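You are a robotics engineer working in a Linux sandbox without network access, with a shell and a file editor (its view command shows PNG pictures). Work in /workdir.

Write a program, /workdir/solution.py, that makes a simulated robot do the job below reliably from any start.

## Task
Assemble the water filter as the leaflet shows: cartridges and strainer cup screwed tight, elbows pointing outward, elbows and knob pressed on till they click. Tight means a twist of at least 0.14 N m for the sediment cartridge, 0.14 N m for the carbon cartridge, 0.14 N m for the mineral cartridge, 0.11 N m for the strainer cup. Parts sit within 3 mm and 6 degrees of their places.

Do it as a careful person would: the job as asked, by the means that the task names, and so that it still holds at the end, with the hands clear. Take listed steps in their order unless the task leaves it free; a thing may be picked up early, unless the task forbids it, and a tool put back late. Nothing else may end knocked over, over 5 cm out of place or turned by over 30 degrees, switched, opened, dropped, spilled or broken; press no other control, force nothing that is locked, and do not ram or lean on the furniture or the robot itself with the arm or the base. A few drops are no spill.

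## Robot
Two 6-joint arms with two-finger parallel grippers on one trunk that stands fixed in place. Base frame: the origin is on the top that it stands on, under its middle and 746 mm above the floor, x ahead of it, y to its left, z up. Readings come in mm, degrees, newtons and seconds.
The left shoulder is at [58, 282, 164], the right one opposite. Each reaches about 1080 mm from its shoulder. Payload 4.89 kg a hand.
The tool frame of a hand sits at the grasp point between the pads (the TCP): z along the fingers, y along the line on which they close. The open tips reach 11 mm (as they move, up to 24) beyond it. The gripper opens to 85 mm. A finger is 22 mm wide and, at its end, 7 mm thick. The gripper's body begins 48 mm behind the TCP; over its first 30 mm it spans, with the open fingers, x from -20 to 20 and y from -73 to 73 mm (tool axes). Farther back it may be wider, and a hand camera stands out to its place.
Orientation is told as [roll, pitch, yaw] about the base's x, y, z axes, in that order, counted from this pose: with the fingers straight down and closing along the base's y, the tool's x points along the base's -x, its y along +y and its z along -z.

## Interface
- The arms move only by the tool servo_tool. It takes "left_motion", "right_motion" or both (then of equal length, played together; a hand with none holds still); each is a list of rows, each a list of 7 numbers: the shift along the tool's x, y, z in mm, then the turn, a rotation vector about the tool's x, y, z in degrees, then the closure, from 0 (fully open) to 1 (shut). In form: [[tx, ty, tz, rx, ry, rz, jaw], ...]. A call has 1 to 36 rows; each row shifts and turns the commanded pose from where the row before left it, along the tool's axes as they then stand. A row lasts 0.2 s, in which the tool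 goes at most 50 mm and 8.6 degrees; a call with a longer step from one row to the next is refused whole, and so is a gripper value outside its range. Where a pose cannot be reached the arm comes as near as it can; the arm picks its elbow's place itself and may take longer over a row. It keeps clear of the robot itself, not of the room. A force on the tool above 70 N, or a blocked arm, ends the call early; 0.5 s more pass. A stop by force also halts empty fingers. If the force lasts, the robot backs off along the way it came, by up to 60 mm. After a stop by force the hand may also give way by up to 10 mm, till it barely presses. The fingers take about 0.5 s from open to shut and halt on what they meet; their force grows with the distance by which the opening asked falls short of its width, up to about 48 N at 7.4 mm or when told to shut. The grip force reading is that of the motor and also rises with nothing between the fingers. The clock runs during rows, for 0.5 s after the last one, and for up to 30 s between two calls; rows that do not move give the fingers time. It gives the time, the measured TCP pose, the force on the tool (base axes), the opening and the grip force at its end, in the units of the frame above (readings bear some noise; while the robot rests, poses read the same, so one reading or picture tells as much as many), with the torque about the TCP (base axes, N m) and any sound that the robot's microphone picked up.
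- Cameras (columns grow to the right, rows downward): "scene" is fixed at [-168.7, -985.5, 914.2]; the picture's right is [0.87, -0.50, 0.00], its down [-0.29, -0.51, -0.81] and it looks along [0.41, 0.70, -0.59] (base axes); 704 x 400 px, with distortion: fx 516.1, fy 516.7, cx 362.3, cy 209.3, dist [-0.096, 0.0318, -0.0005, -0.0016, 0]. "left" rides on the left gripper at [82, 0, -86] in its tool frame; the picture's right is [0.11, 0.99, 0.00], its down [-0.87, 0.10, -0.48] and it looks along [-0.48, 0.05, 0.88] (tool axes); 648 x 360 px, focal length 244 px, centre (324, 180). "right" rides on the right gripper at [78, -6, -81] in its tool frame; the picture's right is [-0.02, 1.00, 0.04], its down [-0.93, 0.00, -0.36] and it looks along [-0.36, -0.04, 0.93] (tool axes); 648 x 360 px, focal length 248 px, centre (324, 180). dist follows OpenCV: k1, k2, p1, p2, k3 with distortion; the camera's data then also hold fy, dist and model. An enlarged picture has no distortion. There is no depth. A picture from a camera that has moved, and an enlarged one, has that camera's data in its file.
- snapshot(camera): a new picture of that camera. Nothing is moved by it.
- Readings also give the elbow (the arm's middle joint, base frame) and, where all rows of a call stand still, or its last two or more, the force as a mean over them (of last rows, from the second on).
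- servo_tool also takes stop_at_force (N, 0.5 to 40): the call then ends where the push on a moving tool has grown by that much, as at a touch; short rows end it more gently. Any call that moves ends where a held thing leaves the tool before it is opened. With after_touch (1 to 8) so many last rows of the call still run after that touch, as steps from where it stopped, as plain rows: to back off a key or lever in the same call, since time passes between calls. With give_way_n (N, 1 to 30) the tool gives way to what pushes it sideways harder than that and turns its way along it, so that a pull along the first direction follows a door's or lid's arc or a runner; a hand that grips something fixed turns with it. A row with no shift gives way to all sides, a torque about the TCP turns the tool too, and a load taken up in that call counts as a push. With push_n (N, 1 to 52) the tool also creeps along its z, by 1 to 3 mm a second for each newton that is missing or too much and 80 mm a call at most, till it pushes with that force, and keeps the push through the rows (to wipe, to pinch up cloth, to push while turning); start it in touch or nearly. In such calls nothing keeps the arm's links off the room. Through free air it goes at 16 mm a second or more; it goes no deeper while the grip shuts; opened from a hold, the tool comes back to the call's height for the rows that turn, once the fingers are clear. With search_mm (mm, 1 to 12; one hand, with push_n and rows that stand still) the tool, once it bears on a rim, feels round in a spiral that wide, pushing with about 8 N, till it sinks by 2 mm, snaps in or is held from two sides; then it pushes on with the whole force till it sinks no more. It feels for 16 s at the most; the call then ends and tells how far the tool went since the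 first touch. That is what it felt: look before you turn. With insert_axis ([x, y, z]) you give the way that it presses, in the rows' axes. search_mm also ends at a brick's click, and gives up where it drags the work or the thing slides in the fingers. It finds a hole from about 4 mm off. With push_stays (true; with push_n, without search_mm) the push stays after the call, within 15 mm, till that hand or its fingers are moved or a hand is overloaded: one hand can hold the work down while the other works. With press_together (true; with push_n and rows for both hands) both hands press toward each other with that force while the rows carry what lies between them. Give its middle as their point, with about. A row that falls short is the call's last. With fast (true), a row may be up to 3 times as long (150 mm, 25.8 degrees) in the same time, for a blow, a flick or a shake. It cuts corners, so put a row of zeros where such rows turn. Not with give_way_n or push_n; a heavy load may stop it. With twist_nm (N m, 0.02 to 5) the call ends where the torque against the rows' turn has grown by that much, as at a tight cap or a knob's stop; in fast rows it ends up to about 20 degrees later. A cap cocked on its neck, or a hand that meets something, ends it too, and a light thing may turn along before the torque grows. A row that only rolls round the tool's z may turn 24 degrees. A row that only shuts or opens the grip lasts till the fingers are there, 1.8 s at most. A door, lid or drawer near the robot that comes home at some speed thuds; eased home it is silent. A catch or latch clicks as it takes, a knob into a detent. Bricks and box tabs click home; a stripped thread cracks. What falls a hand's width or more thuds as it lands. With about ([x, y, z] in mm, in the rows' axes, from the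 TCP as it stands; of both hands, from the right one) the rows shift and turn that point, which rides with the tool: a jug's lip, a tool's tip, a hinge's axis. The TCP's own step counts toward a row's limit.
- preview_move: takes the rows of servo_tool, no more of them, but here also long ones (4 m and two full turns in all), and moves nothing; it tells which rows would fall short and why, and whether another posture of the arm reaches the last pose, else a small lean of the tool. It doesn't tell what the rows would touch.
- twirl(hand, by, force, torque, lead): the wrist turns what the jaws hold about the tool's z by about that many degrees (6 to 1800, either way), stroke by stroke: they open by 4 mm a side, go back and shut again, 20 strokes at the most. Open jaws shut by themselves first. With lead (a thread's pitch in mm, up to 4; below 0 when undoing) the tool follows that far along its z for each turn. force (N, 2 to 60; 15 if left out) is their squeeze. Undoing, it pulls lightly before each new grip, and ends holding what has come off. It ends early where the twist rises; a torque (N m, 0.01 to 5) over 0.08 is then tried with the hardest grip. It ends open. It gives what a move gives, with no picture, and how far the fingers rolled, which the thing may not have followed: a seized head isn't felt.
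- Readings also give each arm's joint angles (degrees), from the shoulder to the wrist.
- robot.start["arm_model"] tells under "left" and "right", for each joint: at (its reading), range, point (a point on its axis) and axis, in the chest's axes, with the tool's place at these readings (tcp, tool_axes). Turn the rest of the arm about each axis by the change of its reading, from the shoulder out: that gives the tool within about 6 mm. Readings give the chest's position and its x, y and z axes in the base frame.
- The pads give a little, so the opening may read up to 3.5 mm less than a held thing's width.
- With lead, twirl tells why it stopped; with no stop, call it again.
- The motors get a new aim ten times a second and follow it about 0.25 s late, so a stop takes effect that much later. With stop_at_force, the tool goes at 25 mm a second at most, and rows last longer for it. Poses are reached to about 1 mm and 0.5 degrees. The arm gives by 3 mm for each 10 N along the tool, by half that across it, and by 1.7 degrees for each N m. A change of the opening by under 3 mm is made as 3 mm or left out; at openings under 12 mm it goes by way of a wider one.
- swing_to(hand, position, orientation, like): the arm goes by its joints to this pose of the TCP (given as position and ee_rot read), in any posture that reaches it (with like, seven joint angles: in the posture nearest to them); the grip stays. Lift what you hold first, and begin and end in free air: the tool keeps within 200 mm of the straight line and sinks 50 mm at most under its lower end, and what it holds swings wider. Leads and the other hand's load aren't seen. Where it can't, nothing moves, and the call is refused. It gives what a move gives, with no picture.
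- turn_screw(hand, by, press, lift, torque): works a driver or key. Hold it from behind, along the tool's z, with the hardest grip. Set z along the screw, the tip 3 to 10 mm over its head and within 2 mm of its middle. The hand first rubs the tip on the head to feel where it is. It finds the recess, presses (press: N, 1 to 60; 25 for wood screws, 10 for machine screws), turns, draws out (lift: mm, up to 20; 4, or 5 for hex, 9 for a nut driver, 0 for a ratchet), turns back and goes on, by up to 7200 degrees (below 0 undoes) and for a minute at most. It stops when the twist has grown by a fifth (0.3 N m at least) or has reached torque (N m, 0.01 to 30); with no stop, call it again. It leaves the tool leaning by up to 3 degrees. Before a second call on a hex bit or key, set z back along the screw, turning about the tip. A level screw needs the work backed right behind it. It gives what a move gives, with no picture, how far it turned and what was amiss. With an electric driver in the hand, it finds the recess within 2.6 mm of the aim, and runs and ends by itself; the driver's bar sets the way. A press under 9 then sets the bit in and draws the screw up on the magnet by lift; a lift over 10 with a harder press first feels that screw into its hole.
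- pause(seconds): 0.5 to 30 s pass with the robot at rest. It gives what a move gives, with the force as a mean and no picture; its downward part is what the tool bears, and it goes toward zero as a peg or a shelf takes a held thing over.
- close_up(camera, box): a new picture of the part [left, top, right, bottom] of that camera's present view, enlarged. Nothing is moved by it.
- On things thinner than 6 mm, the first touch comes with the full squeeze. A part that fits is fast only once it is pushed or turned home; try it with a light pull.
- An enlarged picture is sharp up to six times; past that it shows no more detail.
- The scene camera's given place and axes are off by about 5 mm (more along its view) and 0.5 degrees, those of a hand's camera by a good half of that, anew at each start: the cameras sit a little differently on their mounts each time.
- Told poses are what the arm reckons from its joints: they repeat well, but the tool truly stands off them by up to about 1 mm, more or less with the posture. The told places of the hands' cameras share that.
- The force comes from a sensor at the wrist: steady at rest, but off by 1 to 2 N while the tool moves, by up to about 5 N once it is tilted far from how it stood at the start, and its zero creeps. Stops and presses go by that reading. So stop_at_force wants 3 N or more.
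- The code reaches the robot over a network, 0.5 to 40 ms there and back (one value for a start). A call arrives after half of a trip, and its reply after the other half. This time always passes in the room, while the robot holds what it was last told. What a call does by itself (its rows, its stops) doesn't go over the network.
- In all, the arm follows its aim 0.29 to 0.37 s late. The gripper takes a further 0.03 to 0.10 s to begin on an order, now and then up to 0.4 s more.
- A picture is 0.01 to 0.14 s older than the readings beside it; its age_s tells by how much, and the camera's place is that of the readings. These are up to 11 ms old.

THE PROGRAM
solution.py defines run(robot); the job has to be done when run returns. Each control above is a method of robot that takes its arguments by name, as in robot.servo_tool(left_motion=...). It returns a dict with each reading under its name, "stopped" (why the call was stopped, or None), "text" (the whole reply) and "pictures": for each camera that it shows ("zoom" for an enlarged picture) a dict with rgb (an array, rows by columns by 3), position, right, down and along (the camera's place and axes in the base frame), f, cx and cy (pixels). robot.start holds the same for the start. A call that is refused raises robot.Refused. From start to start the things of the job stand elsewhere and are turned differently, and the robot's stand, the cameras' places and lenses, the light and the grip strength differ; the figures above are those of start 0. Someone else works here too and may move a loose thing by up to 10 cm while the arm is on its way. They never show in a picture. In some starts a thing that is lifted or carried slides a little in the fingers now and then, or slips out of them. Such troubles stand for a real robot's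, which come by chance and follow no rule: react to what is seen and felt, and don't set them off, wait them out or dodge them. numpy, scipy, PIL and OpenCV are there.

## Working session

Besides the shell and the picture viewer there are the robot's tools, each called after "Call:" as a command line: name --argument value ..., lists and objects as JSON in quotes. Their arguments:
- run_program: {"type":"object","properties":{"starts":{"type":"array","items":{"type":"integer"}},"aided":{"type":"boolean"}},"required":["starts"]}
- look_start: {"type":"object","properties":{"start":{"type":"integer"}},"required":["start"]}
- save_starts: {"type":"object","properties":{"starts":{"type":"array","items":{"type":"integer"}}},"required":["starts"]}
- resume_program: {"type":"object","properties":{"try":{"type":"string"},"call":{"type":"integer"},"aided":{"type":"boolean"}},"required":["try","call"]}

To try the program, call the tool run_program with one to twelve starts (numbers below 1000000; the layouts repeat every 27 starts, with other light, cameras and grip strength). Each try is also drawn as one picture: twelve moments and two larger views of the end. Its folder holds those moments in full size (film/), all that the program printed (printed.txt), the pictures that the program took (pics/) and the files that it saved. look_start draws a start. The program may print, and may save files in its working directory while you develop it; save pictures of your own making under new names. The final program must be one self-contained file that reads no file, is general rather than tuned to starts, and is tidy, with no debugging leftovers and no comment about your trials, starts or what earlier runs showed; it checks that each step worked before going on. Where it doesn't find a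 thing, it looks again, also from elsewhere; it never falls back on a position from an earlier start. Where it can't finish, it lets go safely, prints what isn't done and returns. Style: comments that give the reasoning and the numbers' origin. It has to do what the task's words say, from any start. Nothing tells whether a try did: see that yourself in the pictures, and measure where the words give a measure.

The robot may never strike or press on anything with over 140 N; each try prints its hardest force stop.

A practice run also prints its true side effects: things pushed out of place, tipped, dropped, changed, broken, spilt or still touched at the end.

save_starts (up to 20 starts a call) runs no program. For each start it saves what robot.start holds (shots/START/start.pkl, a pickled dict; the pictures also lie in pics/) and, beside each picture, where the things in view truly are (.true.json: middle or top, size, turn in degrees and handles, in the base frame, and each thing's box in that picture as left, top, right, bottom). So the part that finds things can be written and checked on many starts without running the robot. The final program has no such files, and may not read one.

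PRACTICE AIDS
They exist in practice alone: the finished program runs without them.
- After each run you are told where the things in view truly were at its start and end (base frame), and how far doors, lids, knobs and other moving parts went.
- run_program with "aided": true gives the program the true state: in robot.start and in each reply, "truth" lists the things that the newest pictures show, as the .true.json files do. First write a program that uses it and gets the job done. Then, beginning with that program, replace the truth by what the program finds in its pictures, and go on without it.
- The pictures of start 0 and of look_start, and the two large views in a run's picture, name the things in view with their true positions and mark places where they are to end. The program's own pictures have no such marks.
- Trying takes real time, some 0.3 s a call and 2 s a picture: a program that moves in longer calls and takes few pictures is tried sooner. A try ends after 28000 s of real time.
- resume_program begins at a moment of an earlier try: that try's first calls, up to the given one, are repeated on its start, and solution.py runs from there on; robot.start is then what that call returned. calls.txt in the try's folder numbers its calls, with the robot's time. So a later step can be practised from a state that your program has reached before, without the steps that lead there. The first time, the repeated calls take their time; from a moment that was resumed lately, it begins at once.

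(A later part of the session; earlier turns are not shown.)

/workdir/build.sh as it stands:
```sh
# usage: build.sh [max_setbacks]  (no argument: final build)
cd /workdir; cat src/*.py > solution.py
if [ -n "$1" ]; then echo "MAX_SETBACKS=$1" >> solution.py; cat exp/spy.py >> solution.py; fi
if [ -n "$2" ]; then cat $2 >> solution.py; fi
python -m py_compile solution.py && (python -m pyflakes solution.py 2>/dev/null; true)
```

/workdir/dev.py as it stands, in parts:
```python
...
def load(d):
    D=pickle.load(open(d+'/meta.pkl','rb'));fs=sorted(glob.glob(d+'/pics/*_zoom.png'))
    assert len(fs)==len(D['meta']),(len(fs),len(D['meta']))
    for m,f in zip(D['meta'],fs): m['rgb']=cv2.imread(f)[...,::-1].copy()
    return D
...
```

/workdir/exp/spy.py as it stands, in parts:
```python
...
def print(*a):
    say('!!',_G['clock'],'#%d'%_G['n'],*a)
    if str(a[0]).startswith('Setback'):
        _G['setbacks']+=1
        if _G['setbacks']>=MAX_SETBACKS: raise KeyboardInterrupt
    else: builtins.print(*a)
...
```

```bash
cd /workdir && cat drop3.py fake.py tab.py mkres.py exp/x1.py exp/spy.py chk.py t36.py t44.py; ls runs/061_start612; sed -n 200,420p runs/061_start612/calls.txt | cut -c1-170 | head -120
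```

```text
# parts that rolled till they met something; pushes are blocked and deflected by obstacles
from fake import *
import fake
def settle(T,t,O):
    while O.distances(t.surface()).min()>0.5: t=t.moved_to(shifted(t.frame,-0.4*Z))
    return t
def glide(T,t,d,n,deflect):
    O=Obstacles(T.obstacles(t.shape)+mast()+feet());ok=lambda m:O.distances(m.surface()).min()>-0.15;hit=False
    for _ in range(int(n)):
        for a in (0,15,-15,30,-30,45,-45)[:7 if deflect else 1]:
            m=t.moved_to(shifted(t.frame,rot(Z,a)@d/np.cos(np.radians(a))))
            if ok(m): t=settle(T,m,O);break
        else: hit=True;break
    return t,hit
SL={}
def case(n):
    d=np.random.default_rng(n);L=str(d.integers(27));T=table(L);k=n%8;p=PARTS[k];f='/tmp/slid%s.npy'%L
    if not os.path.exists(f): np.save(f,T.things[MANIFOLD].frame if leaves_room(T,lens,T.things[MANIFOLD].frame,3) else next(manifold_slides(T,lens)).goal)
    T.note(T.things[MANIFOLD].moved_to(np.load(f)))
    T.mounted=list(PARTS[:k]);t=T.things[p];T.note(t);R=p.rests();O=Obstacles(T.obstacles(p)+mast()+feet())
    while True:
        turn=R[d.integers(len(R))]
        if p.spout is not None and d.random()<.3: turn=rot(Z,d.uniform(0,360))@rot(Y,93)@rot(Z,d.uniform(82,278))
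        if d.random()<.7 and abs(turn[2,2])<.5: turn=rot(Z,heading(T.things[MANIFOLD].frame[:3,0])-heading(turn[:,2])+90*d.integers(4)+d.normal(0,2))@turn
        s=d.random();xy=s*T.seated(p).middle()+(1-s)*t.middle()+d.uniform(0,90)*rot(Z,d.uniform(0,360))[0]
        m=t.moved_to(shifted(t.resting(turn),[*xy[:2],T.height()+40]))
        if O.distances(np.r_[m.surface(),[m.middle()]]).min()<0.5: continue
        way=unit(np.cross(turn[:,2],Z))*d.choice([-1,1]) if abs(turn[2,2])<.5 else rot(Z,d.uniform(0,360))[0]
        m,hit=glide(T,settle(T,m,O),way,100,False)
        z=m.surface()[:,2].min()-T.height()
        under=O.distances(m.surface()).min(0)<0.8;c=m.surface()[under]
        if hit and len(c) and np.linalg.norm((c-m.middle())[:,:2],axis=1).min()<(26 if k<3 else 15): T.note(m);return T,p,z
_s=Handling.slide
def slide(s,thing):
    _s(s,thing);v=(s.move.goal-thing.frame)[:3,3];s.table.surveyed=True;out('%d'%np.linalg.norm(v))
    if s.part is not MANIFOLD: s.table.note(glide(s.table,thing,unit(v),np.linalg.norm(v)-3,True)[0])
Handling.slide=slide
class Stop(Exception): pass
if __name__=='__main__':
  for n in (range(*map(int,sys.argv[1].split('-'))) if '-' in sys.argv[1] else map(int,sys.argv[1:])):
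    T,p,z=case(n);R=Robot();F=Fitter(R);F.table.__dict__=T.__dict__;G['p']=None
    out('%d %s z%d'%(n,T.things[p].middle()[:2].round().astype(int),z));G['t']=t0=time.process_time()
    try:
        for _ in range(8):
            F.advance(p,0)
            if p in F.table.mounted: out(' ok');break
        else: out(' LOOP')
    except Setback as e: out(' FAIL '+p.name[:4])
    out(' %.0fs\n'%(time.process_time()-t0))
# kinematic dry run of the whole job: fake.py layout[:seed] ...
from dev import *
S=lib('99');from sol import *
SH=shapes(S);lens={'left':np.array([82,0,-86.]),'right':np.array([78,-6,-81.])}
class Robot:
    class Refused(Exception): pass
    def __init__(s):
        s.t={h:tool_pose(h,resting_joints()) for h in HANDS};s.w={h:85. for h in HANDS};s.start=s.read();s.rows=0
        s.start['pictures']={h:dict(position=carry(s.t[h],lens[h]),right=s.t[h][:3,:3]@[0,1,0],down=s.t[h][:3,:3]@[-.9,0,-.436],along=s.t[h][:3,:3]@[-.436,0,.9],f=245,rgb=np.zeros((360,648,3))) for h in HANDS}
    def read(s):
        r=dict(stopped=None,text='')
        for h in HANDS: r.update({h+'_position':s.t[h][:3,3],h+'_ee_rot':Rotation.from_matrix(s.t[h][:3,:3]@DOWN).as_euler('xyz',degrees=True),h+'_gripper_width':s.w[h],h+'_contact_force':[0,0,0],h+'_torque':[0,0,0]})
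        for h in HANDS:
            q=joints_for(h,s.t[h])
            if q is not None: r[h+'_joint angles']=np.insert(q,2,0)
        return r
    def servo_tool(s,**k):
        h='left' if 'left_motion' in k else 'right'
        for r in k[h+'_motion']: s.t[h]=s.t[h]@pose(rot_by(np.array(r[3:6])),r[:3]);s.w[h]=85*(1-r[6]);s.rows+=1
        return s.read()
    def preview_move(s,**k): return dict(text='')
def out(x): sys.stdout.write(x);sys.stdout.flush()
def _pr(x): out('<%s>'%x);S.MOVES_PER_PART=0
S.print=_pr
def survey(s): s.table.surveyed=True
Survey.carry_out=survey;Lookout.inspect=lambda s,h,sh:s.table.things[sh];Lookout.inspect_hold=lambda s,h,held,*a,**k:held;Lookout.inspect_seat=lambda s,h,p:s.table.seated(p)
Handling.squeeze=lambda s:s.pilot.jaws(s.hand,s.grip.width);Handling.press=Handling.sink=lambda s:None
Handling.touch_down=lambda s,tool,h:s.pilot.line(s.hand,tool)
def screw(s):
    n=3*len(s.stroke_poses()[0])-3
    if n<60: out('arc%d'%n)
Handling.screw=screw;Handling.has_clicked=lambda s:True
_p=Handling.perform;G={}
def perform(s):
    m=s.move;g=m.grip;T=s.table;tl=lambda f:angle_between(g.tool(f)[:3,2],-Z);t0=time.process_time()-G['t']
    if G.get('p')!=s.part: out(' '+s.part.name[:2]+':');G['p']=s.part
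    out('%s%s%s%s%s'%(m.hand[0].upper(),m.swivel or '','' if m.kind=='mount' else 'SLIDE' if m.kind=='slide' else 's' if m.goal[2,2]>.9 else 'l','' if g.opening-g.width>11 or m.kind=='slide' else '!%.1f'%((g.opening-g.width)/2),'' if t0<8 else '[%.0fs]'%t0))
    try: _p(s)
    except NoWay: out('NOWAY');raise
    finally: G['t']=time.process_time()
Handling.perform=perform
def table(a):
    s,_,seed=a.partition(':');T=Table();T.surveyed=True
    for k,v in pickle.load(open('tables/%s.pkl'%s,'rb')).items():T.note(Thing(SH[k],*v))
    if seed:
        d=np.random.default_rng(int(seed)*100+int(s))
        for p in PARTS:
            t=T.things[p]
            for _ in range(200):
                turn=rot(Z,d.uniform(0,360))@(t.frame[:3,:3] if p.spout is None or t.lean()<5 else ELBOW_SIDES[d.integers(2)]);xy=t.middle()+d.uniform(0,100)*rot(Z,d.uniform(0,360))[0]
                on=any(Obstacles(T.things[b].solids()[:1]).distances([[*xy[:2],T.height()+5]])[0,0]<0 for b in BOARDS)
                n=t.moved_to(shifted(t.resting(turn),[*xy[:2],T.height()+on*10*T.scale()]))
                if Obstacles(T.solids(p)+mast()+feet()+T.walls()).distances(n.surface()+Z).min()>0 and xy[0]>120: T.note(n);break
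    return T
if __name__=='__main__':
  for a in sys.argv[1:]:
    S.MOVES_PER_PART=9;R=Robot();F=Fitter(R);F.table.__dict__=table(a).__dict__;F.pilot.draw_in=lambda:None
    out(a);G['t']=t0=time.process_time();F.assemble();out(' => %s %.0fs\n'%([p.name for p in F.table.loose()] or 'ok',time.process_time()-t0))
import json,glob,pickle
for i in list(range(29))+[54]:
    T={}
    for c in ['scene','left','right']:
        for t in json.load(open(f'shots/{i}/pics/000_{c}.true.json'))['things']: T[t['name']]=t
    s=pickle.load(open(f'shots/{i}/start.pkl','rb'))
    print(i,'cam',s['pictures']['scene']['position'],'f',s['pictures']['scene']['f'],'L',s['left_position'],'R',s['right_position'])
    print('   '+' | '.join(f"{n.split()[0][:4] if n.split()[0]!='strainer' else 'cup'} {[int(x) for x in t['centre']]} y{int(t['yaw'])} t{t['tilt']}" for n,t in T.items()))
# mkres.py run start n_mounted : snippet that lets the dev build resume in that run
import sys,pickle,numpy as np
from dev import *
S=lib('69');st=pickle.load(open('shots/%s/start.pkl'%sys.argv[1],'rb'))
P=S.Pilot(types.SimpleNamespace(start=st),None)
open('exp/x1.py','w').write('''
_fi=Fitter.__init__
def _init(s,robot): _fi(s,robot);s.table.mounted=list(PARTS[:%s]);s.pilot.draw_in=lambda:None
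Fitter.__init__=_init
_M=%r;_F=%r
_pi=Pilot.__init__
def _pinit(s,robot,table):
    a=Arms(robot);P={}
    for h in HANDS:
        c=a.tool(h)@np.array(_M[h]);P[h]=dict(right=c[:3,0],down=c[:3,1],along=c[:3,2],position=c[:3,3],f=_F[h],rgb=np.zeros((360,648,3)))
    robot.start['pictures']=P;_pi(s,robot,table)
Pilot.__init__=_pinit
'''%(sys.argv[2],{h:c.mount.round(5).tolist() for h,c in P.cameras.items()},{h:float(c.focal) for h,c in P.cameras.items()}))

_fi=Fitter.__init__
def _init(s,robot): _fi(s,robot);s.table.mounted=list(PARTS[:3]);s.pilot.draw_in=lambda:None
Fitter.__init__=_init
_M={'left': [[-0.05908, -0.8952, -0.44173, 77.9], [0.99321, -0.09712, 0.06399, -7.5], [-0.10019, -0.43495, 0.89486, -84.3], [0.0, 0.0, 0.0, 1.0]], 'right': [[0.0071, -0.87395, -0.48597, 81.8], [0.99874, 0.0303, -0.0399, -1.8], [0.0496, -0.48508, 0.87306, -81.3], [0.0, 0.0, 0.0, 1.0]]};_F={'left': 222.3, 'right': 201.0}
_pi=Pilot.__init__
def _pinit(s,robot,table):
    a=Arms(robot);P={}
    for h in HANDS:
        c=a.tool(h)@np.array(_M[h]);P[h]=dict(right=c[:3,0],down=c[:3,1],along=c[:3,2],position=c[:3,3],f=_F[h],rgb=np.zeros((360,648,3)))
    robot.start['pictures']=P;_pi(s,robot,table)
Pilot.__init__=_pinit


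# ---- dev logging ----
import time,pickle,traceback,builtins
np.set_printoptions(precision=1,suppress=True,linewidth=200)
_log=open('log.txt','w');_G=dict(truth={},clock=0,n=0,pics=0,views=[],setbacks=0,t0=time.time())
def say(*a): builtins.print(*a,file=_log);_log.flush()
def print(*a):
    say('!!',_G['clock'],'#%d'%_G['n'],*a)
    if str(a[0]).startswith('Setback'):
        _G['setbacks']+=1
        if _G['setbacks']>=MAX_SETBACKS: raise KeyboardInterrupt
    else: builtins.print(*a)
def V(x): return '['+' '.join('%.1f'%v for v in x)+']'
def wrap(cls,name,before=None,after=None):
    f=getattr(cls,name)
    def g(*a,**k):
        if before: before(*a,**k)
        r=f(*a,**k)
        if after: after(r,*a,**k)
        return r
    setattr(cls,name,g)
_STD=('clock','left_','right_','chest','left j','right j','head pan')
def _call(r,s,control,**k):
    _G['n']+=1;_G['clock']=r.get('clock',_G['clock'])
    if r.get('pictures'): _G['truth'].update({t['name']:t for t in r.get('truth') or []})
    if control=='close_up':
        _G['pics']+=1;_G.setdefault('tiles',[]).append(dict({a:b for a,b in r['pictures']['zoom'].items() if a!='rgb'},i=_G['pics']-1))
    elif control=='preview_move':
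        if 'fall short' in r['text']: say('    PREVIEW',r['text'][:200])
    else:
        h='left' if 'left_motion' in k else 'right';o={a:b for a,b in k.items() if 'motion' not in a}
        say('    #%d %.0f %s n%d'%(_G['n'],r['clock'],h[0],len(k.get(h+'_motion',[]))),*['%s=%s'%(a[:4],b) for a,b in o.items()],V(r[h+'_position']),V(r[h+'_ee_rot']),'F'+V(r[h+'_contact_force']),'Mz%.2f'%r[h+'_torque'][2],'w%.1f/%.0f'%(r[h+'_gripper_width'],r[h+'_grip_force']),(r['stopped'] or '').replace('the force on the tool changed by as much as was asked','F').split('; the c')[0].split('hand)')[-1][:130],*[l[:150] for l in r['text'].split('\n') if l and not l.startswith(_STD) and l!=r['stopped'] and 'mean' not in l])
wrap(Arms,'call',after=_call)
def _photo(v,s,hand,points,grain):
    tag=[f.name for f in traceback.extract_stack() if f.name not in('g','<listcomp>','_photo','confirm','tour')][-1]
    _G['views'].append(dict(tag=tag,hand=hand,n=_G['n'],tiles=_G.pop('tiles'),tool=v.tool.copy(),mount=v.camera.mount.copy(),cast=v.camera.cast,blockers=[vars(b) for b in v.blockers],truth=dict(_G['truth']),table={k.name:(t.frame,t.scale) for k,t in s.table.things.items()},mounted=[p.name for p in s.table.mounted],part=_G.get('part'),fits=[]))
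wrap(Pilot,'photograph',after=_photo)
def err(t):
    n={'manifold':'filter manifold','leaflet':'water filter leaflet'}.get(t.shape.name,t.shape.name);u=_G['truth'].get(n)
    s='%s %s lean%.1f'%(t.shape.name[:4],V(t.middle()),t.lean())
    if not u: return s+(' yaw%.1f s%.3f'%(heading(t.frame[:3,0]),t.scale) if t.shape not in PARTS else '')
    if t.shape in PARTS: return s+' ERR%s %.1f'%(V(t.middle()+(t.frame[:3,0]*5.4*t.scale if t.shape.spout is not None else 0)-u['centre']),t.lean()-u['tilt'])
    return s+' ERR%s yaw%.1f s%.3f/%.3f'%(V(t.at((0,96*(t.shape is LEAFLET),0))-[*u['centre'][:2],u['foot_top_z'][0]]),wrapped(heading(t.frame[:3,0])-u['yaw']),t.scale,u['size'][0]/264)
_bf=best_fit
def best_fit(guesses,*a,**k):
    guesses=list(guesses);r=_bf(guesses,*a,**k);_G['q']=r.quality;_G.setdefault('qs',[]).append('%.2f'%r.quality)
    _G['views'][-1]['fits'].append((r.thing.shape.name,guesses[0].frame,r.thing.frame,r.thing.scale,r.quality));return r
def Q(): return 'q'+','.join(_G.pop('qs',[]))+' v%d'%(len(_G['views'])-1)
def _sight(tag):
    def f(r,s,*a):
        _G['qs']=['%.2f'%r.quality];q=Q()
        if r.quality>GLIMPSED or tag=='close': say('  '+tag,err(r.thing),'w%.0f'%r.weight,q)
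    return f
wrap(Table,'sight',after=_sight('search'));wrap(Table,'sight_board',after=_sight('search'));wrap(Table,'sight_closely',after=_sight('close'))
wrap(Survey,'carry_out',after=lambda r,s:[say('  MISSING',p.name) for p in(*PARTS,*BOARDS) if p not in s.table.things])
for _n in('find_manifold','calibrate'): wrap(Lookout,_n,after=lambda r,s,*a,_n=_n:say('  '+_n,err(s.table.things[MANIFOLD]),Q()))
wrap(Lookout,'find_leaflet',after=lambda r,s,*a:say('  leaflet',err(s.table.things[LEAFLET]) if LEAFLET in s.table.things else 'MISSING',Q()))
wrap(Survey,'carry_out',before=lambda s:say('SURVEY',_G['clock'],'#%d'%_G['n'],Q()))
wrap(Lookout,'inspect',after=lambda r,s,*a:say('  inspect',err(r),Q()))
wrap(Lookout,'inspect_hold',after=lambda r,s,h,held,*a,**k:say('  hold',err(r.moved_to(s.pilot.tool(h)@r.frame)),'d'+V(r.frame[:3,3]-held.frame[:3,3])+V(turn_vector(r.frame[:3,:3]@held.frame[:3,:3].T)),Q()))
wrap(Lookout,'inspect_seat',after=lambda r,s,*a:say('  seat',err(r),'misfit'+V(s.table.misfit(r)),Q()))
def _perf(s):
    g,m=s.grip,s.move;t=s.table.things[s.part];_G['part']=s.part.name
    say('MOVE %.0f #%d'%(_G['clock'],_G['n']),s.part.name,m.hand,m.swivel,'mount' if m.kind=='mount' else m.kind+' %s lean %.0f'%(V(m.goal[:3,3]),angle_between(m.goal[:3,2],Z)),'slant %.0f>%.0f w%.1f/%.1f'%(angle_between(g.tool(t.frame)[:3,2],-Z),angle_between(g.tool(m.goal)[:3,2],-Z),g.width,g.opening))
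wrap(Handling,'perform',before=_perf)
for _n in('offer','sink'): wrap(Handling,_n,after=lambda r,s,_n=_n:say('  %s above %.1f'%(_n,s.above_seat())))
wrap(Handling,'stroke_poses',after=lambda r,*a:say('  arc',3*len(r[0])-3))
_run=run
def run(robot):
    try: _run(robot)
    except KeyboardInterrupt: pass
    except BaseException: say(traceback.format_exc());builtins.print('CRASH',traceback.format_exc()[-200:])
    say('END',_G['clock'],'real',round(time.time()-_G['t0']),'setbacks',_G['setbacks']);pickle.dump(_G['views'],open('views.pkl','wb'))
def _dump(s):
    T=s.table;_G.setdefault('tabs',[]).append(dict(n=_G['n'],things={k.name:(t.frame,t.scale) for k,t in T.things.items()},mounted=[p.name for p in T.mounted],lens=s.pilot.lenses,part=s.part.name))
    pickle.dump(_G['tabs'],open('tabs.pkl','wb'))
wrap(Handling,'perform',before=_dump)
wrap(Planner,'has_route',after=lambda r,s,m:r or say('  NOROUTE',m.kind,m.hand,m.swivel))
_tr=Pilot.travel
def _travel(s,*a,**k):
    try: _tr(s,*a,**k)
    except NoWay as e: say('  NOWAY',e,V(a[1][:3,3]));raise
Pilot.travel=_travel
import sys,re,numpy as np
def parse(line):
    return {m[0].strip():(np.array(eval(m[1])),float(m[2])) for m in re.findall(r'([a-z ]+) middle (\[[^\]]*\]), turned (-?[\d.]+)',line.split('):',1)[-1])}
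want={'sediment cartridge':(-80,28,67),'carbon cartridge':(0,28,67),'mineral cartridge':(80,28,67),'mesh strainer':(-36,-42,25),'strainer cup':(-36,-42,30),'red elbow':(-107.3,-42,31),'blue elbow':(107.3,-42,31),'flow knob':(36,-42,25)}
for line in sys.stdin:
    if not line.strip(): continue
    tag,line=line.split('|',1)
    t=parse(line); m,a=t['filter manifold']; c,s=np.cos(np.radians(a)),np.sin(np.radians(a)); R=np.array([[c,-s,0],[s,c,0],[0,0,1]])
    names=[n for n in want if n in t]
    loc=np.array([(t[n][0]-m)@R for n in names]); w=np.array([want[n] for n in names])
    k=(loc*w).sum()/(w*w).sum(); e=loc-k*w
    print(tag,'scale %.3f'%k,'max xy %.1f'%np.linalg.norm(e[:,:2],axis=1).max(),'max z %.1f'%np.abs(e[:,2]).max(),'elbows',[round((t[n][1]-a+180)%360-180) for n in names if 'elbow' in n],'missing',[n for n in want if n not in t])
import sys,json,glob,numpy as np,cv2
run=sys.argv[1];cx,cy,half=map(float,sys.argv[2:5]);groups=[tuple(map(int,a.split('-'))) for a in sys.argv[5:]]
calls=[l.split() for l in open(f'runs/{run}/calls.txt')]
cl=[int(c[0]) for c in calls if c[3].startswith('close')]
files=sorted(glob.glob(f'runs/{run}/pics/*zoom*.json'),key=lambda f:int(f.split('/')[-1].split('_')[0]))
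outs=[]
for a,b in groups:
    ys,xs=np.meshgrid(np.linspace(cy+half,cy-half,420),np.linspace(cx+half,cx-half,420));P=np.stack([xs,ys,0*xs+5],-1)
    out=np.zeros(P.shape,np.uint8)
    for n,f in zip(cl,files):
        if a<=n<=b:
            c=json.load(open(f));im=cv2.imread(glob.glob(f[:-5]+'.[pj][np]g')[0])
            d=P-c['position'];z=d@c['along'];u=(d@c['right'])/z*c['f']+c['cx'];v=(d@c['down'])/z*c['f']+c['cy']
            ok=(z>0)&(u>=0)&(v>=0)&(u<im.shape[1]-1)&(v<im.shape[0]-1)
            out[ok]=cv2.remap(im,u.astype('f4'),v.astype('f4'),1)[ok]
    outs.append((255*(out/255)**.6).astype('u1'))
cv2.imwrite('/tmp/o.png',np.hstack(outs))
# t44.py run call... : montage of the pictures taken at these calls
import sys,json,glob,numpy as np,cv2
run=sys.argv[1]
calls=[l.split() for l in open(f'runs/{run}/calls.txt')]
cl=[int(c[0]) for c in calls if c[3].startswith('close')]
files=sorted(glob.glob(f'runs/{run}/pics/*zoom*.json'),key=lambda f:int(f.split('/')[-1].split('_')[0]))
ims=[]
for n in map(int,sys.argv[2:]):
    i=cl.index(n) if n>0 else n;f=files[i];c=json.load(open(f));im=cv2.imread(glob.glob(f[:-5]+'.[pj][np]g')[0]);im=cv2.resize(im,(540,300))
    cv2.putText(im,str(cl[i]),(5,20),0,.7,(0,255,255),2);ims.append(im);print(cl[i],np.round(c['position']))
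while len(ims)%3: ims.append(0*ims[0])
cv2.imwrite('/tmp/o.png',np.vstack([np.hstack(ims[i:i+3]) for i in range(0,len(ims),3)]))
calls.txt
film
film.png
pics
printed.txt
solution.py
200 282.5 s servo_tool
201 282.6 s preview_move
202 285.8 s servo_tool
203 291.4 s servo_tool
204 291.5 s close_up
205 291.5 s close_up
206 292.8 s servo_tool
207 296.6 s servo_tool
208 298.4 s servo_tool
209 300.6 s servo_tool
210 300.8 s preview_move
211 306.4 s servo_tool
212 308.2 s servo_tool
213 308.2 s close_up
214 308.3 s close_up
215 310.0 s servo_tool
216 313.8 s servo_tool
217 315.0 s servo_tool
218 317.2 s servo_tool
219 318.8 s servo_tool
220 318.9 s preview_move
221 324.5 s servo_tool
222 326.8 s servo_tool
223 326.8 s close_up
224 326.8 s close_up
225 328.2 s servo_tool
226 332.0 s servo_tool
227 333.2 s servo_tool
228 335.4 s servo_tool
229 335.4 s preview_move
230 337.7 s servo_tool
231 338.7 s servo_tool
232 338.7 s close_up
233 338.7 s close_up
234 339.0 s close_up
235 339.1 s close_up
236 339.1 s close_up
237 339.1 s close_up
238 340.6 s servo_tool
239 342.7 s servo_tool
240 344.8 s servo_tool
241 350.9 s servo_tool
242 352.6 s servo_tool
243 360.4 s servo_tool
244 365.8 s servo_tool
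245 367.6 s servo_tool
246 376.2 s servo_tool
247 378.2 s servo_tool
248 379.9 s servo_tool
249 387.7 s servo_tool
250 393.1 s servo_tool
251 394.3 s servo_tool
252 400.0 s servo_tool
253 401.2 s servo_tool
254 402.4 s servo_tool
255 403.6 s servo_tool
256 410.1 s servo_tool
257 411.4 s servo_tool
258 413.6 s servo_tool
259 413.6 s close_up
260 413.6 s close_up
261 413.6 s close_up
262 413.7 s close_up
263 413.7 s close_up
264 413.7 s close_up
265 414.1 s close_up
266 414.1 s close_up
267 416.4 s servo_tool
268 416.5 s preview_move
269 419.7 s servo_tool
270 425.5 s servo_tool
271 425.5 s close_up
272 425.5 s close_up
273 426.9 s servo_tool
274 430.7 s servo_tool
275 431.9 s servo_tool
276 434.3 s servo_tool
277 434.4 s preview_move
278 436.4 s servo_tool
279 437.8 s servo_tool
280 440.0 s servo_tool
281 441.6 s servo_tool
282 441.7 s preview_move
283 445.5 s servo_tool
284 445.5 s close_up
285 445.6 s close_up
286 448.1 s preview_move
287 451.9 s servo_tool
288 451.9 s close_up
289 451.9 s close_up
290 451.9 s close_up
291 452.0 s close_up
292 452.0 s close_up
293 452.0 s close_up
294 452.2 s preview_move
295 455.0 s servo_tool
296 455.0 s close_up
297 455.0 s close_up
298 455.1 s close_up
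299 455.1 s close_up
300 455.1 s close_up
301 455.1 s close_up
302 455.3 s preview_move
303 457.7 s servo_tool
304 457.7 s close_up
305 457.8 s close_up
306 457.8 s close_up
307 457.8 s close_up
308 457.8 s close_up
309 457.9 s close_up
310 458.0 s preview_move
311 462.0 s servo_tool
312 462.3 s preview_move
313 468.3 s servo_tool
314 468.3 s close_up
315 468.4 s close_up
316 468.4 s close_up
317 468.4 s close_up
318 468.4 s close_up
319 468.4 s close_up
```

```bash
cd /workdir && export OMP_NUM_THREADS=1 OPENBLAS_NUM_THREADS=1; nproc; sed -n 320,380p runs/061_start612/calls.txt | awk '{printf "%s:%s:%s ", $1,$2,substr($4,1,4)}'; echo; ls runs/061_start612/film; cat src/70_look.py | sed -n 1,240p
```

```text
1
320:468.6:prev 321:471.4:serv 322:471.4:clos 323:471.5:clos 324:471.5:clos 325:471.5:clos 326:471.6:clos 327:471.6:clos 328:471.7:prev 329:474.2:serv 330:474.2:clos 331:474.2:clos 332:474.2:clos 333:474.2:clos 334:474.3:clos 335:474.3:clos 336:504.3:prev 337:508.4:serv 338:508.5:prev 339:512.3:serv 340:512.3:clos 341:512.5:prev 342:517.3:serv 343:517.3:clos 344:517.5:prev 345:521.3:serv 346:521.3:clos 347:551.3:prev 348:554.4:serv 349:555.8:serv 350:556.0:prev 351:562.7:serv 352:569.3:serv 353:569.3:clos 354:570.7:serv 355:574.5:serv 356:575.5:serv 357:578.2:serv 358:579.5:serv 359:580.5:serv 360:582.7:serv 361:584.9:serv 362:585.2:prev 363:593.1:serv 364:594.5:serv 365:594.6:prev 366:598.0:serv 367:598.0:clos 368:598.0:clos 369:600.2:prev 370:604.0:serv 371:604.0:clos 372:604.0:clos 373:604.1:clos 374:604.1:clos 375:604.1:clos 376:604.1:clos 377:604.3:prev 378:607.1:serv 379:607.2:clos 380:607.2:clos 
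00_0s.png
01_57s.png
02_138s.png
03_263s.png
04_410s.png
05_703s.png
06_1061s.png
07_1326s.png
08_1650s.png
09_2184s.png
10_2776s.png
11_3311s.png


# ---------------------------------------------------------------------------
# Looking
# ---------------------------------------------------------------------------

WORK_AREA = np.array([(60, -260), (560, 340)])  # between the arms; the manifold is looked for here
# Stations: the camera's place from the thing looked at, and the hand's yaw; for the left hand.
OVER_WORK_AREA = [((-20, 0, 450), 0), ((60, 90, 430), 60)]
BEFORE_LEAFLET = [((-230, 0, 360), 0), ((-180, 140, 400), -20)]
ROUND_MANIFOLD = [((0, 0, 300), -90), ((0, 150, 300), -20), ((-110, 0, 300), 10),
                  ((60, 0, 330), 90)]
# These keep to the inner side: an arm that swings outward sweeps its shoulder over unseen parts.
ROUND_AREA = [((40, -220, 420), 80), ((170, 10, 420), 80), ((10, -20, 450), 80)]
ROUND_PART = [((-120, 20, 320), 0), ((50, -120, 320), 80), ((60, 120, 320), 80), ((0, 0, 340), 80),
              ((-70, -100, 320), 40), ((-60, 120, 320), -20), ((130, 0, 320), 80)]


def around(thing, margin):
    """Points that a picture has to take in, to show the thing with a margin."""
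    edges = thing.at(thing.shape.edges[::3, :3])
    return (edges[:, None] + margin * np.r_[spokes(4), [Z, -Z]]).reshape(-1, 3)


def plainness(part):
    """Colourless and small parts are looked for last, when fewer places are left for them."""
    return HUES.keys().isdisjoint(part.paints), -len(part.edges)


class Lookout:
    """Keeps the table up to date with the hands' cameras. The scene camera is of little use: it is
    far off, and often an arm stands in its way."""

    def __init__(self, pilot):
        self.pilot, self.table, self.calibrated = pilot, pilot.table, set()

    def tour(self, hand, target, stations, points, grain):
        """Views of the points, from each of the stations that the hand can reach."""
        self.pilot.make_way_for(hand)
        for eye, yaw in stations:
            if self.pilot.aim(hand, target + MIRROR[hand] @ eye, target, SIDE[hand] * yaw):
                yield self.pilot.photograph(hand, points, grain)

    def find_manifold(self):
        """At first the table is taken to lie about level with the robot's foot, and the kit to be
        some percent small or large. Once height and scale are measured, they are kept."""
        known = self.table.things.get(MANIFOLD)
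        height, scales = (self.table.height(), [known.scale]) if known else (-5, [0.95, 1.04])
        spots = lattice(*(np.arange(low + 70, high - 70, 7) for low, high in WORK_AREA.T), [height])
        turns = [rot(Z, yaw) for yaw in range(0, 360, 4)]
        middle, corners = np.r_[WORK_AREA.mean(axis=0), 0], lattice(*WORK_AREA.T, [0])
        for hand in HANDS:
            for view in self.tour(hand, middle, OVER_WORK_AREA, corners, 1.2):
                guesses = [known] if known else []
                for model in (Thing(MANIFOLD, pose(), scale) for scale in scales):
                    guesses += candidates(model, turns, spots, [view], 7, 5)
                freedom = (5, 5, 0, 0, 0, 3, 0 if known else 0.03)
                sighting = best_fit(guesses, [view], freedom, COARSE)
                if sighting.quality > (SEEN if self.table.mounted else 0.3):  # parts hide its edges
                    self.table.note(sighting.thing)
                    return
        raise Setback("the manifold is not to be seen")

    def find_leaflet(self, hand):
        """It faces the robot from the back of the table, and tells where the wall is."""
        region = np.r_[lattice([400], [-330, 430], [0]), lattice([600], [-330, 430], [270])]
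        views = list(self.tour(hand, np.array([520, 40, 60]), BEFORE_LEAFLET, region, 1.3))
        spots = lattice(np.arange(330, 651, 10), np.arange(-260, 361, 10), [self.table.height()])
        turns = [rot(Z, yaw) for yaw in range(-120, -59, 2)]
        if views:
            guesses = candidates(Thing(LEAFLET, pose(), 1), turns, spots, views, 10, 12)
            sighting = best_fit(guesses, views, FLAT, COARSE)
            if sighting.quality > GLIMPSED:
                self.table.note(sighting.thing)

    def calibrate(self, hand):
        """The camera sits about 3 mm and 0.3 degrees off its told place, too much for the fits of
        this kit. Seen from several sides, the manifold shows where it truly sits. The second hand
        takes over the height and scale that the first has found, so that the two agree."""
        base, stations = self.table.things[MANIFOLD], ROUND_MANIFOLD + ROUND_AREA
        views = list(self.tour(hand, base.frame[:3, 3], stations, around(base, 12), 0.55))
        if len(views) < 3:
            raise Setback("the manifold can't be seen from enough sides")
        reaches = (5, 5, 4, 4, 3, 3, 2, 2, 1.5, 1, 1, 0.7, 0.5, 0.5)
        freedom = FLAT if self.calibrated else (5, 5, 5, 0, 0, 3, 0.03)
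        base = fit(base, views, freedom, reaches, remount=True)
        self.pilot.cameras[hand].cast = colour_cast(base, views)
        self.table.note(base)
        self.calibrated.add(hand)

    def hand_for(self, y):
        """The hand on this side of the manifold, ready to measure."""
        hand = "left" if y > self.table.things[MANIFOLD].frame[1, 3] else "right"
        if hand not in self.calibrated:
            self.calibrate(hand)
        if LEAFLET not in self.table.things:
            self.find_leaflet(hand)
        return hand

    def scan(self, x, y):
        """An area round this point, and views of it from three sides. The viewpoints differ a
        little from one time to the next, so that a bad glint or shadow does not come back."""
        middle = np.r_[DICE.uniform(-15, 15, 2) + (x, y), 0]
        area = middle[:2] + np.array([(-290, -230), (270, 230)])
        views = self.tour(self.hand_for(y), middle, ROUND_AREA, lattice(*area.T, [0]), 0.65)
        return area, list(views)

    def examine(self, glimpse):
        """From afar, a disc or a board's edge can pass for a part; in three close-ups it can't."""
        thing, middle = glimpse.thing, glimpse.thing.middle()
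        hand, others = self.hand_for(middle[1]), Obstacles(self.table.solids(thing.shape))
        stations = [(eye, yaw) for eye, yaw in ROUND_PART + ROUND_AREA
                    if not others.hide(middle[None], middle + MIRROR[hand] @ eye)[0]]
        tour = self.tour(hand, middle, stations, around(thing, 12), 0.2 + thing.shape.spacing / 20)
        views = list(itertools.islice(tour, 3))
        return self.table.sight_closely(thing, views) if views else glimpse

    def confirm(self, hand, guesses, freedom, grain, reaches=FINE):
        """A thing as a close-up shows it, near where it is thought to be."""
        shape = guesses[0].shape
        view = self.pilot.photograph(hand, around(guesses[0], 12), grain)
        sighting = best_fit(guesses, [view], freedom, reaches, self.table.solids(shape),
                            retries=4, painted=False)
        if sighting.quality < SEEN:
            raise Setback(f"the {shape.name} is not where it was thought to be")
        return sighting.thing

    def inspect(self, hand, shape):
        """A last look at a thing. One view can't tell its distance, so it keeps its height."""
        freedom, grain = (FLAT, 0.37) if shape is MANIFOLD else ((4, 4, 0.1, 2, 2, 8, 0), 0.25)
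        self.table.note(self.confirm(hand, [self.table.things[shape]], freedom, grain))
        return self.table.things[shape]

    def inspect_seat(self, hand, part):
        """How a part sits on the manifold. Its port centres it, so one view tells its height."""
        freedom = (0.1, 0.1, 3, 1, 1, 8, 0)
        return self.confirm(hand, self.table.on_port(part), freedom, 0.25, FINE[2:])

    def inspect_hold(self, hand, held, twist=3.0):
        """How a part truly lies in the fingers, told in the tool's frame. The pads centre it along
        y and keep it from turning much except about y. That it has slid down between them is
        believed only if it fits clearly better, since that way runs nearly along the view."""
        tool = self.pilot.tool(hand)
        view = self.pilot.photograph(hand, around(held.moved_to(tool @ held.frame), 8), 0.2)
        view.tool, view.blockers = pose(), [solid.placed(inverse(tool)) for solid in view.blockers]
        steady = best_fit([held], [view], (2, 0.5, 0.3, 1.5, 4, twist, 0), retries=4, painted=False)
        downward = unit(tool[2, :3] * [-1, 0, -1])
        guesses = [held.moved_to(shifted(held.frame, way * downward)) for way in range(2, 24, 3)]
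        slid = best_fit(guesses, [view], (2, 0.5, 1.5, 1.5, 6, 3, 0), retries=8, painted=False)
        sighting = slid if slid.quality > 1.3 * steady.quality else steady
        if sighting.quality < GLIMPSED:
            raise Setback(f"the {held.shape.name} is not held as it should be")
        return sighting.thing


class Survey:
    """Finds all loose things afresh."""

    def __init__(self, lookout):
        self.lookout, self.table, self.loose = lookout, lookout.table, lookout.table.loose()
        self.last = dict(self.table.things)
        self.found = {}  # by shape: the best thing so far, and its quality
        self.examined = collections.defaultdict(list)
        self.lost = []

    def carry_out(self):
        self.table.surveyed = False
        self.lookout.find_manifold()
        for middles in itertools.takewhile(lambda _: any(self.in_doubt(self.loose)), self.rounds()):
            scans = [scan for scan in itertools.starmap(self.lookout.scan, middles) if scan[1]]
            for shape in self.in_doubt([*self.loose, *BOARDS]):
                self.table.things.pop(shape, None)
            # All glimpses are noted first, so that the arms know what to keep clear of.
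            glimpses = {part: self.glimpse(part, scans)
                        for part in sorted(self.in_doubt(self.loose), key=plainness)}
            for part in self.in_doubt(self.loose):
                self.settle(part, itertools.islice(self.close_looks(glimpses[part], scans), 4))
            for board in self.in_doubt(BOARDS):
                sightings = [self.table.sight_board(board, *scan) for scan in scans]
                self.settle(board, sorted(sightings, key=lambda sighting: sighting.weight)[-1:])
        self.table.surveyed = True

    def in_doubt(self, shapes):
        return (shape for shape in shapes if self.found.get(shape, (None, 0))[1] < SURELY_SEEN)

    def rounds(self):
        """Where to scan: beside the manifold; then where a part was last, and farther out. A part
        that is still lost may rest in some odd way, so in the end even poor matches get a look."""
        y = self.table.things[MANIFOLD].frame[1, 3]
        yield [(300, y + 225), (300, y - 225)]
        for part in filter(self.last.get, self.in_doubt(self.loose)):
            yield [np.clip(self.last[part].middle()[:2], (280, -520), (400, 520))]
        yield [(360, y + 90), (360, y - 90)]
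        yield [(380, 520), (380, -520)]
        self.lost = [part for part in self.loose if part not in self.found]
        if self.lost:
            yield [(330, y + 200), (330, y - 200)]

    def glimpse(self, part, scans):
        """The likeliest place of the part in the scans that has not been examined yet, if any."""
        glimpses = [self.table.sight(part, *scan, self.examined[part]) for scan in scans]
        best = max(glimpses, key=lambda sighting: sighting.weight, default=None)
        if best is None or (best.quality < GLIMPSED and part not in self.lost):
            return None
        self.table.note(best.thing)
        return best

    def close_looks(self, glimpse, scans):
        """Examines one place after another, unless the part lies as before and isn't up next."""
        while glimpse:
            part, middle = glimpse.thing.shape, glimpse.thing.middle()
            self.examined[part].append(glimpse.thing)
            before = self.last.get(part)
            if before and part is not self.loose[0] and math.dist(before.middle(), middle) < 4:
                glimpse.thing, glimpse.quality = before, SURELY_SEEN
                yield glimpse
            else:
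                yield self.lookout.examine(glimpse)
            glimpse = self.glimpse(part, scans)

    def settle(self, shape, sightings):
        """Notes the first sure sighting, or else the best so far that is to be believed."""
        thing, quality = self.found.get(shape, (None, SEEN))
        for sighting in sightings:
            if sighting.quality > quality:
                thing, quality = self.found[shape] = sighting.thing, sighting.quality
            if quality >= SURELY_SEEN:
                break
        self.table.things.pop(shape, None)
        if thing:
            self.table.note(thing)
```

Call:
save_starts --starts '[612]'

```text
shots/612: start.pkl, pics/000_scene.true.json, pics/000_right.true.json, pics/000_left.true.json
```

```bash
cd /workdir && export OMP_NUM_THREADS=1 OPENBLAS_NUM_THREADS=1; python t44.py 061_start612 340 343 346 353 -2 -1; python -c "
import json
T={}
for c in ['scene','left','right']:
    for t in json.load(open(f'shots/612/pics/000_{c}.true.json'))['things']: T[t['name']]=t
for n,t in T.items(): print(n,t['centre'],t['yaw'],t['tilt'],t['size'])"
```

```text
340 [198. 248. 332.]
343 [211. 487. 335.]
346 [ 76. 268. 334.]
353 [289. 295. 128.]
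1848 [308. 404. 134.]
1849 [308. 404. 134.]
filter manifold [387.0, 41.0, 15.0] -90.0 0 [255.0, 139.0, 48.0]
mesh strainer [496.0, -113.0, 6.0] 12.0 0 [14.0, 14.0, 31.0]
sediment cartridge [341.0, 223.0, 19.0] -142.0 96 [46.0, 46.0, 106.0]
carbon cartridge [380.0, 329.0, 23.0] 27.0 90 [46.0, 46.0, 106.0]
mineral cartridge [228.0, 227.0, 23.0] 85.0 91 [46.0, 46.0, 106.0]
strainer cup [377.0, -242.0, 16.0] -35.0 92 [33.0, 33.0, 41.0]
red elbow [413.0, -195.0, 10.0] 160.0 94 [32.0, 22.0, 37.0]
blue elbow [497.0, -162.0, 1.0] 18.0 94 [32.0, 22.0, 37.0]
flow knob [263.0, -260.0, 12.0] 175.0 0 [29.0, 29.0, 25.0]
fittings board [352.0, -193.0, -1.0] -91.0 0 [145.0, 203.0, 16.0]
water filter leaflet [619.0, 82.0, 124.0] -84.0 0 [420.0, 193.0, 265.0]
cartridge board [284.0, 283.0, -1.0] -74.0 0 [87.0, 232.0, 16.0]
```

View /tmp/o.png

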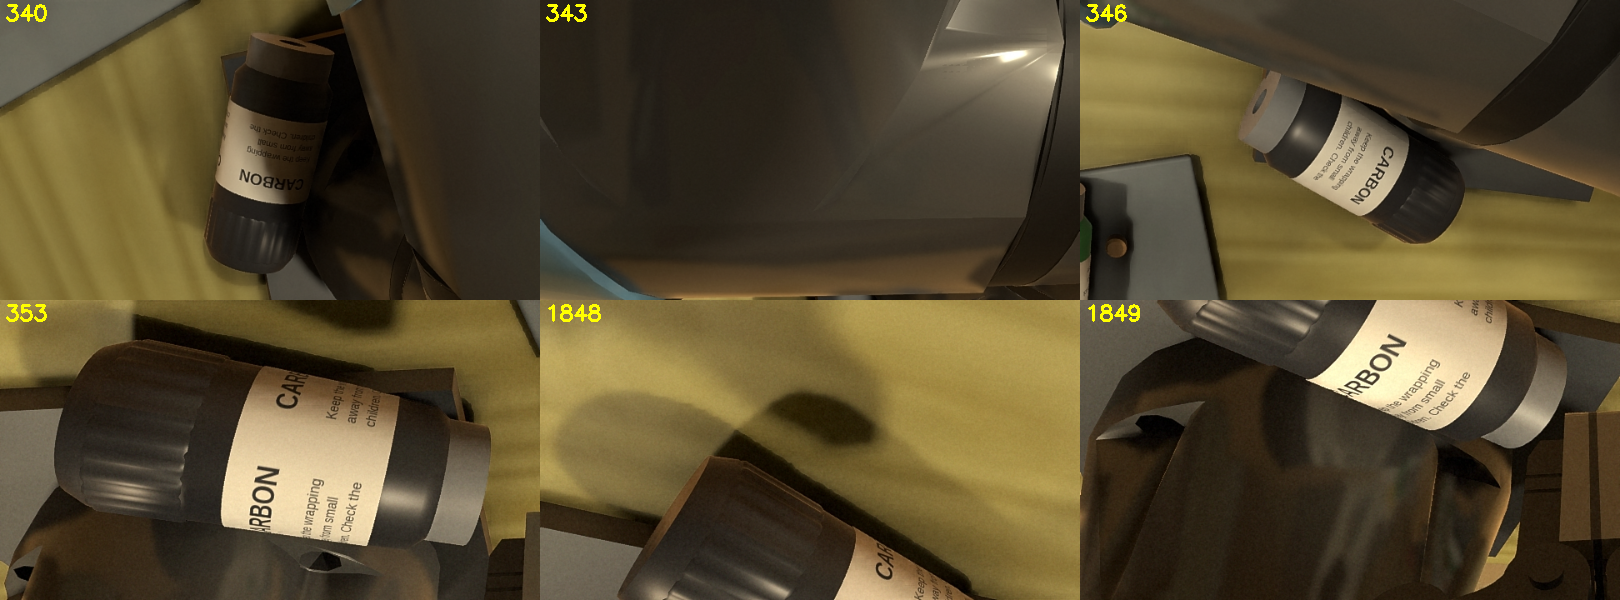

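```bash
cd /workdir && export OMP_NUM_THREADS=1 OPENBLAS_NUM_THREADS=1; python mkres.py 612 1 && cat >> exp/x1.py <<'EOF'
MOVES_PER_PART=2
EOF
sh build.sh 3 exp/x1.py; cat lg.sh; cat dev.py
```

```text
# lg.sh run_dir from to : log lines between call numbers
awk -v a=$2 -v b=$3 '/^    #/{n=substr($1,2)+0} /^Traceback/{p=1} /^END/{p=0} !p && n>=a && n<=b' runs/$1/log.txt | sed -e 's/\.0\([] ]\)/\1/g; s/-0\([] ]\)/0\1/g; s/the \(left\|right\) tool //; s/stopped in row/ROW/; s/^ *//' | cut -c1-${4:-190}
import pickle,glob,numpy as np,cv2,json
def load(d):
    D=pickle.load(open(d+'/meta.pkl','rb'));fs=sorted(glob.glob(d+'/pics/*_zoom.png'))
    assert len(fs)==len(D['meta']),(len(fs),len(D['meta']))
    for m,f in zip(D['meta'],fs): m['rgb']=cv2.imread(f)[...,::-1].copy()
    return D
def ortho(ms,xr,yr,z,mmpp):
    xs=np.arange(xr[1],xr[0],-mmpp);ys=np.arange(yr[1],yr[0],-mmpp);out=np.zeros((len(xs),len(ys),3),'u1')
    P=np.stack([*np.meshgrid(xs,ys,indexing='ij'),np.full(out.shape[:2],z)],-1)
    for p in ms:
        q=(P-p['position'])@np.c_[p['right'],p['down'],p['along']]
        u=(p['cx']+p['f']*q[...,0]/q[...,2]-.5).astype('f4');v=(p['cy']+p['f']*q[...,1]/q[...,2]-.5).astype('f4')
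        ok=(u>=0)&(v>=0)&(u<=647)&(v<=359); out[ok]=cv2.remap(p['rgb'],u,v,cv2.INTER_LINEAR)[ok]
    return out
def show(ims,cols,f='/tmp/a.png'):
    h=max(i.shape[0] for i in ims);w=max(i.shape[1] for i in ims);rows=-(-len(ims)//cols);W=np.zeros((rows*h,cols*w,3),'u1')
    for k,i in enumerate(ims): W[k//cols*h:k//cols*h+i.shape[0],k%cols*w:k%cols*w+i.shape[1]]=i if i.ndim==3 else i[...,None]
    cv2.imwrite(f,W[...,::-1])
def mosaic(ms):
    f=min(m['f'] for m in ms)
    lo=np.min([-np.array([m['cx'],m['cy']])*f/m['f'] for m in ms],0);hi=np.max([(np.array(m['rgb'].shape[1::-1])-[m['cx'],m['cy']])*f/m['f'] for m in ms],0)
    sz=tuple(np.round(hi-lo).astype(int));out=np.zeros((sz[1],sz[0],3),'u1')
    for m in ms:
        k=f/m['f'];o=(.5-np.array([m['cx'],m['cy']]))*k-lo-.5
        cv2.warpAffine(m['rgb'],np.array([[k,0,o[0]],[0,k,o[1]]]),sz,out,borderMode=cv2.BORDER_TRANSPARENT)
    return dict(ms[0],rgb=out,f=f,cx=-lo[0],cy=-lo[1])
def get(D,h,tag): return mosaic([m for m in D['meta'] if m['hand']==h and m['tag']==tag])
STARTS=[0,1,2,3,4,5,6,8,9,10,12,17]
import types,sys,time,os
def lib(upto='59'):
    src=''.join(open(f).read() for f in sorted(glob.glob('/workdir/src/*.py')) if os.path.basename(f)[:2]<=upto)
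    fn='/tmp/sol_%d.py'%os.getpid();open(fn,'w').write(src);m=types.ModuleType('sol');sys.modules['sol']=m;exec(compile(src,fn,'exec'),m.__dict__);return m
def view(S,D,h,tag,mount):
    ms=[m for m in D['meta'] if m['hand']==h and m['tag']==tag];m=ms[0]
    bl=[S.block(m['tool'],lo,hi) for lo,hi,_ in S.gripper_boxes(m['w'],mount[:3,3])[:-1]]+[S.rod(*l) for l in S.arm_links(h,m['q'])[:4]+S.arm_links(S.OTHER[h],m['qo'])[:2]]
    return S.View(ms,m['tool'],types.SimpleNamespace(mount=mount,cast=D.get('cast',{}).get(h,np.ones(3,'f4'))),bl)
def draw(S,v,things,crop=None,size=320,reach=.4,dots=True):
    im=v.rgb.copy();o=np.zeros(2);k=1
    if crop is not None:
        t=things[0];P=v.pixels(t.at(t.shape.edges[:,:3]));c=(P.min(0)+P.max(0))/2;r=(P.max(0)-P.min(0)).max()*crop;k=size/r;o=c-r/2
        im=cv2.warpAffine(im,np.c_[k*np.eye(2),-k*o],(size,size),flags=cv2.INTER_CUBIC)
    for t in things if dots else []:
        p,a,off,tr=v.match(t,reach,[])
        for q,w in zip((v.pixels(p)-o)*k,tr): cv2.circle(im,tuple(np.round(q*8).astype(int)),8,(0,255,0) if w>.4 else (255,0,255),-1,cv2.LINE_AA,3)
    return im
np.set_printoptions(precision=2,suppress=True,linewidth=200)
def calibrated(S,s):
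    D=load('runs/011_start%d'%s);f='/tmp/cal%d.pkl'%s
    if not os.path.exists(f):
        t=D['truth']['filter manifold'];out={}
        for h in S.HANDS:
            M=D['mount'][h].copy();V=[view(S,D,h,'cal%d'%k,M) for k in range(7)]
            T=S.Thing(S.MANIFOLD,S.pose(S.rot(S.Z,t['yaw']),[*t['centre'][:2],t['foot_top_z'][0]]),t['size'][0]/264)
            F=S.fit(T,V,(5,5,5,0,0,3,.03),(5,5,4,4,3,3,2,2,1.5,1,1,.7,.5,.5),remount=True);out[h]=(M,F.frame,F.scale);out[h+'c']=S.colour_cast(F,V)
        pickle.dump(out,open(f,'wb'))
    out=pickle.load(open(f,'rb'));D['told']=D['mount'];D['mount']={h:out[h][0] for h in S.HANDS};D['cast']={h:out[h+'c'] for h in S.HANDS};D['man']=S.Thing(S.MANIFOLD,*out['left'][1:]);return D
def shapes(S): return {s.name:s for s in(S.MANIFOLD,S.LEAFLET,*S.BOARDS,*S.PARTS)}
def recs(run):
    R=pickle.load(open('runs/%s/views.pkl'%run,'rb'));fs=sorted(glob.glob('runs/%s/pics/*_zoom.png'%run),key=lambda f:int(os.path.basename(f).split('_')[0]))
    for r in R:
        for t in r['tiles']: t['file']=fs[t['i']] if t['i']<len(fs) else None
    return R
def rview(S,r):
    return S.View([dict(t,rgb=cv2.imread(t['file'])[...,::-1].copy()) for t in r['tiles']],r['tool'],types.SimpleNamespace(mount=r['mount'].copy(),cast=r['cast']),[S.Solid(**b) for b in r['blockers']])
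def rtable(S,r):
    T=S.Table();SH=shapes(S);T.surveyed=True;T.things={SH[k]:S.Thing(SH[k],*v) for k,v in r['table'].items()};T.mounted=[SH[k] for k in r['mounted']];return T
def moved(run):
    last={}
    for i,r in enumerate(recs(run)):
        for k,t in r['truth'].items():
            if k in last and np.linalg.norm(np.subtract(t['centre'],last[k][0]['centre']))>4 and k!=r['part']: print(run,k,'#%d-%d'%(last[k][1],r['n']),last[k][0]['centre'],last[k][0]['yaw'],'->',t['centre'],t['yaw'],t['tilt'])
            if k not in last or t is not last[k][0]: last[k]=t,r['n']
```

Call:
resume_program --try "061_start612" --call 281 --aided true

```text
start 612: the program ran to its end; ended at 899 s after 285 calls; force stops 0; side effects: none; picture: runs/063_start612/film.png
truly, at the start (base frame, mm): filter manifold middle [387.0, 41.0, 15.0], turned -90.0 degrees; mesh strainer middle [496.0, -113.0, 6.0], turned 12.0 degrees; sediment cartridge middle [341.0, 223.0, 19.0], turned -142.0 degrees; carbon cartridge middle [380.0, 329.0, 23.0], turned 27.0 degrees; mineral cartridge middle [228.0, 227.0, 23.0], turned 85.0 degrees; strainer cup middle [377.0, -242.0, 16.0], turned -35.0 degrees; red elbow middle [413.0, -195.0, 10.0], turned 160.0 degrees; blue elbow middle [497.0, -162.0, 1.0], turned 18.0 degrees; flow knob middle [263.0, -260.0, 12.0], turned 175.0 degrees; fittings board middle [352.0, -193.0, -1.0], turned -91.0 degrees; water filter leaflet middle [619.0, 82.0, 124.0], turned -84.0 degrees; cartridge board middle [284.0, 283.0, -1.0], turned -74.0 degrees
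truly, at the end (base frame, mm): filter manifold middle [387.0, 42.0, 15.0], turned -90.0 degrees; mesh strainer middle [496.0, -113.0, 6.0], turned 12.0 degrees; sediment cartridge middle [414.0, 119.0, 80.0], turned 32.0 degrees; carbon cartridge middle [150.0, 375.0, 14.0], turned 158.0 degrees; mineral cartridge middle [228.0, 227.0, 23.0], turned 85.0 degrees; strainer cup middle [377.0, -242.0, 16.0], turned -35.0 degrees; red elbow middle [413.0, -195.0, 10.0], turned 160.0 degrees; blue elbow middle [497.0, -162.0, 1.0], turned 18.0 degrees; flow knob middle [263.0, -260.0, 12.0], turned 175.0 degrees
Not done: carbon cartridge, mineral cartridge, mesh strainer, strainer cup, red elbow, blue elbow, flow knob.
```

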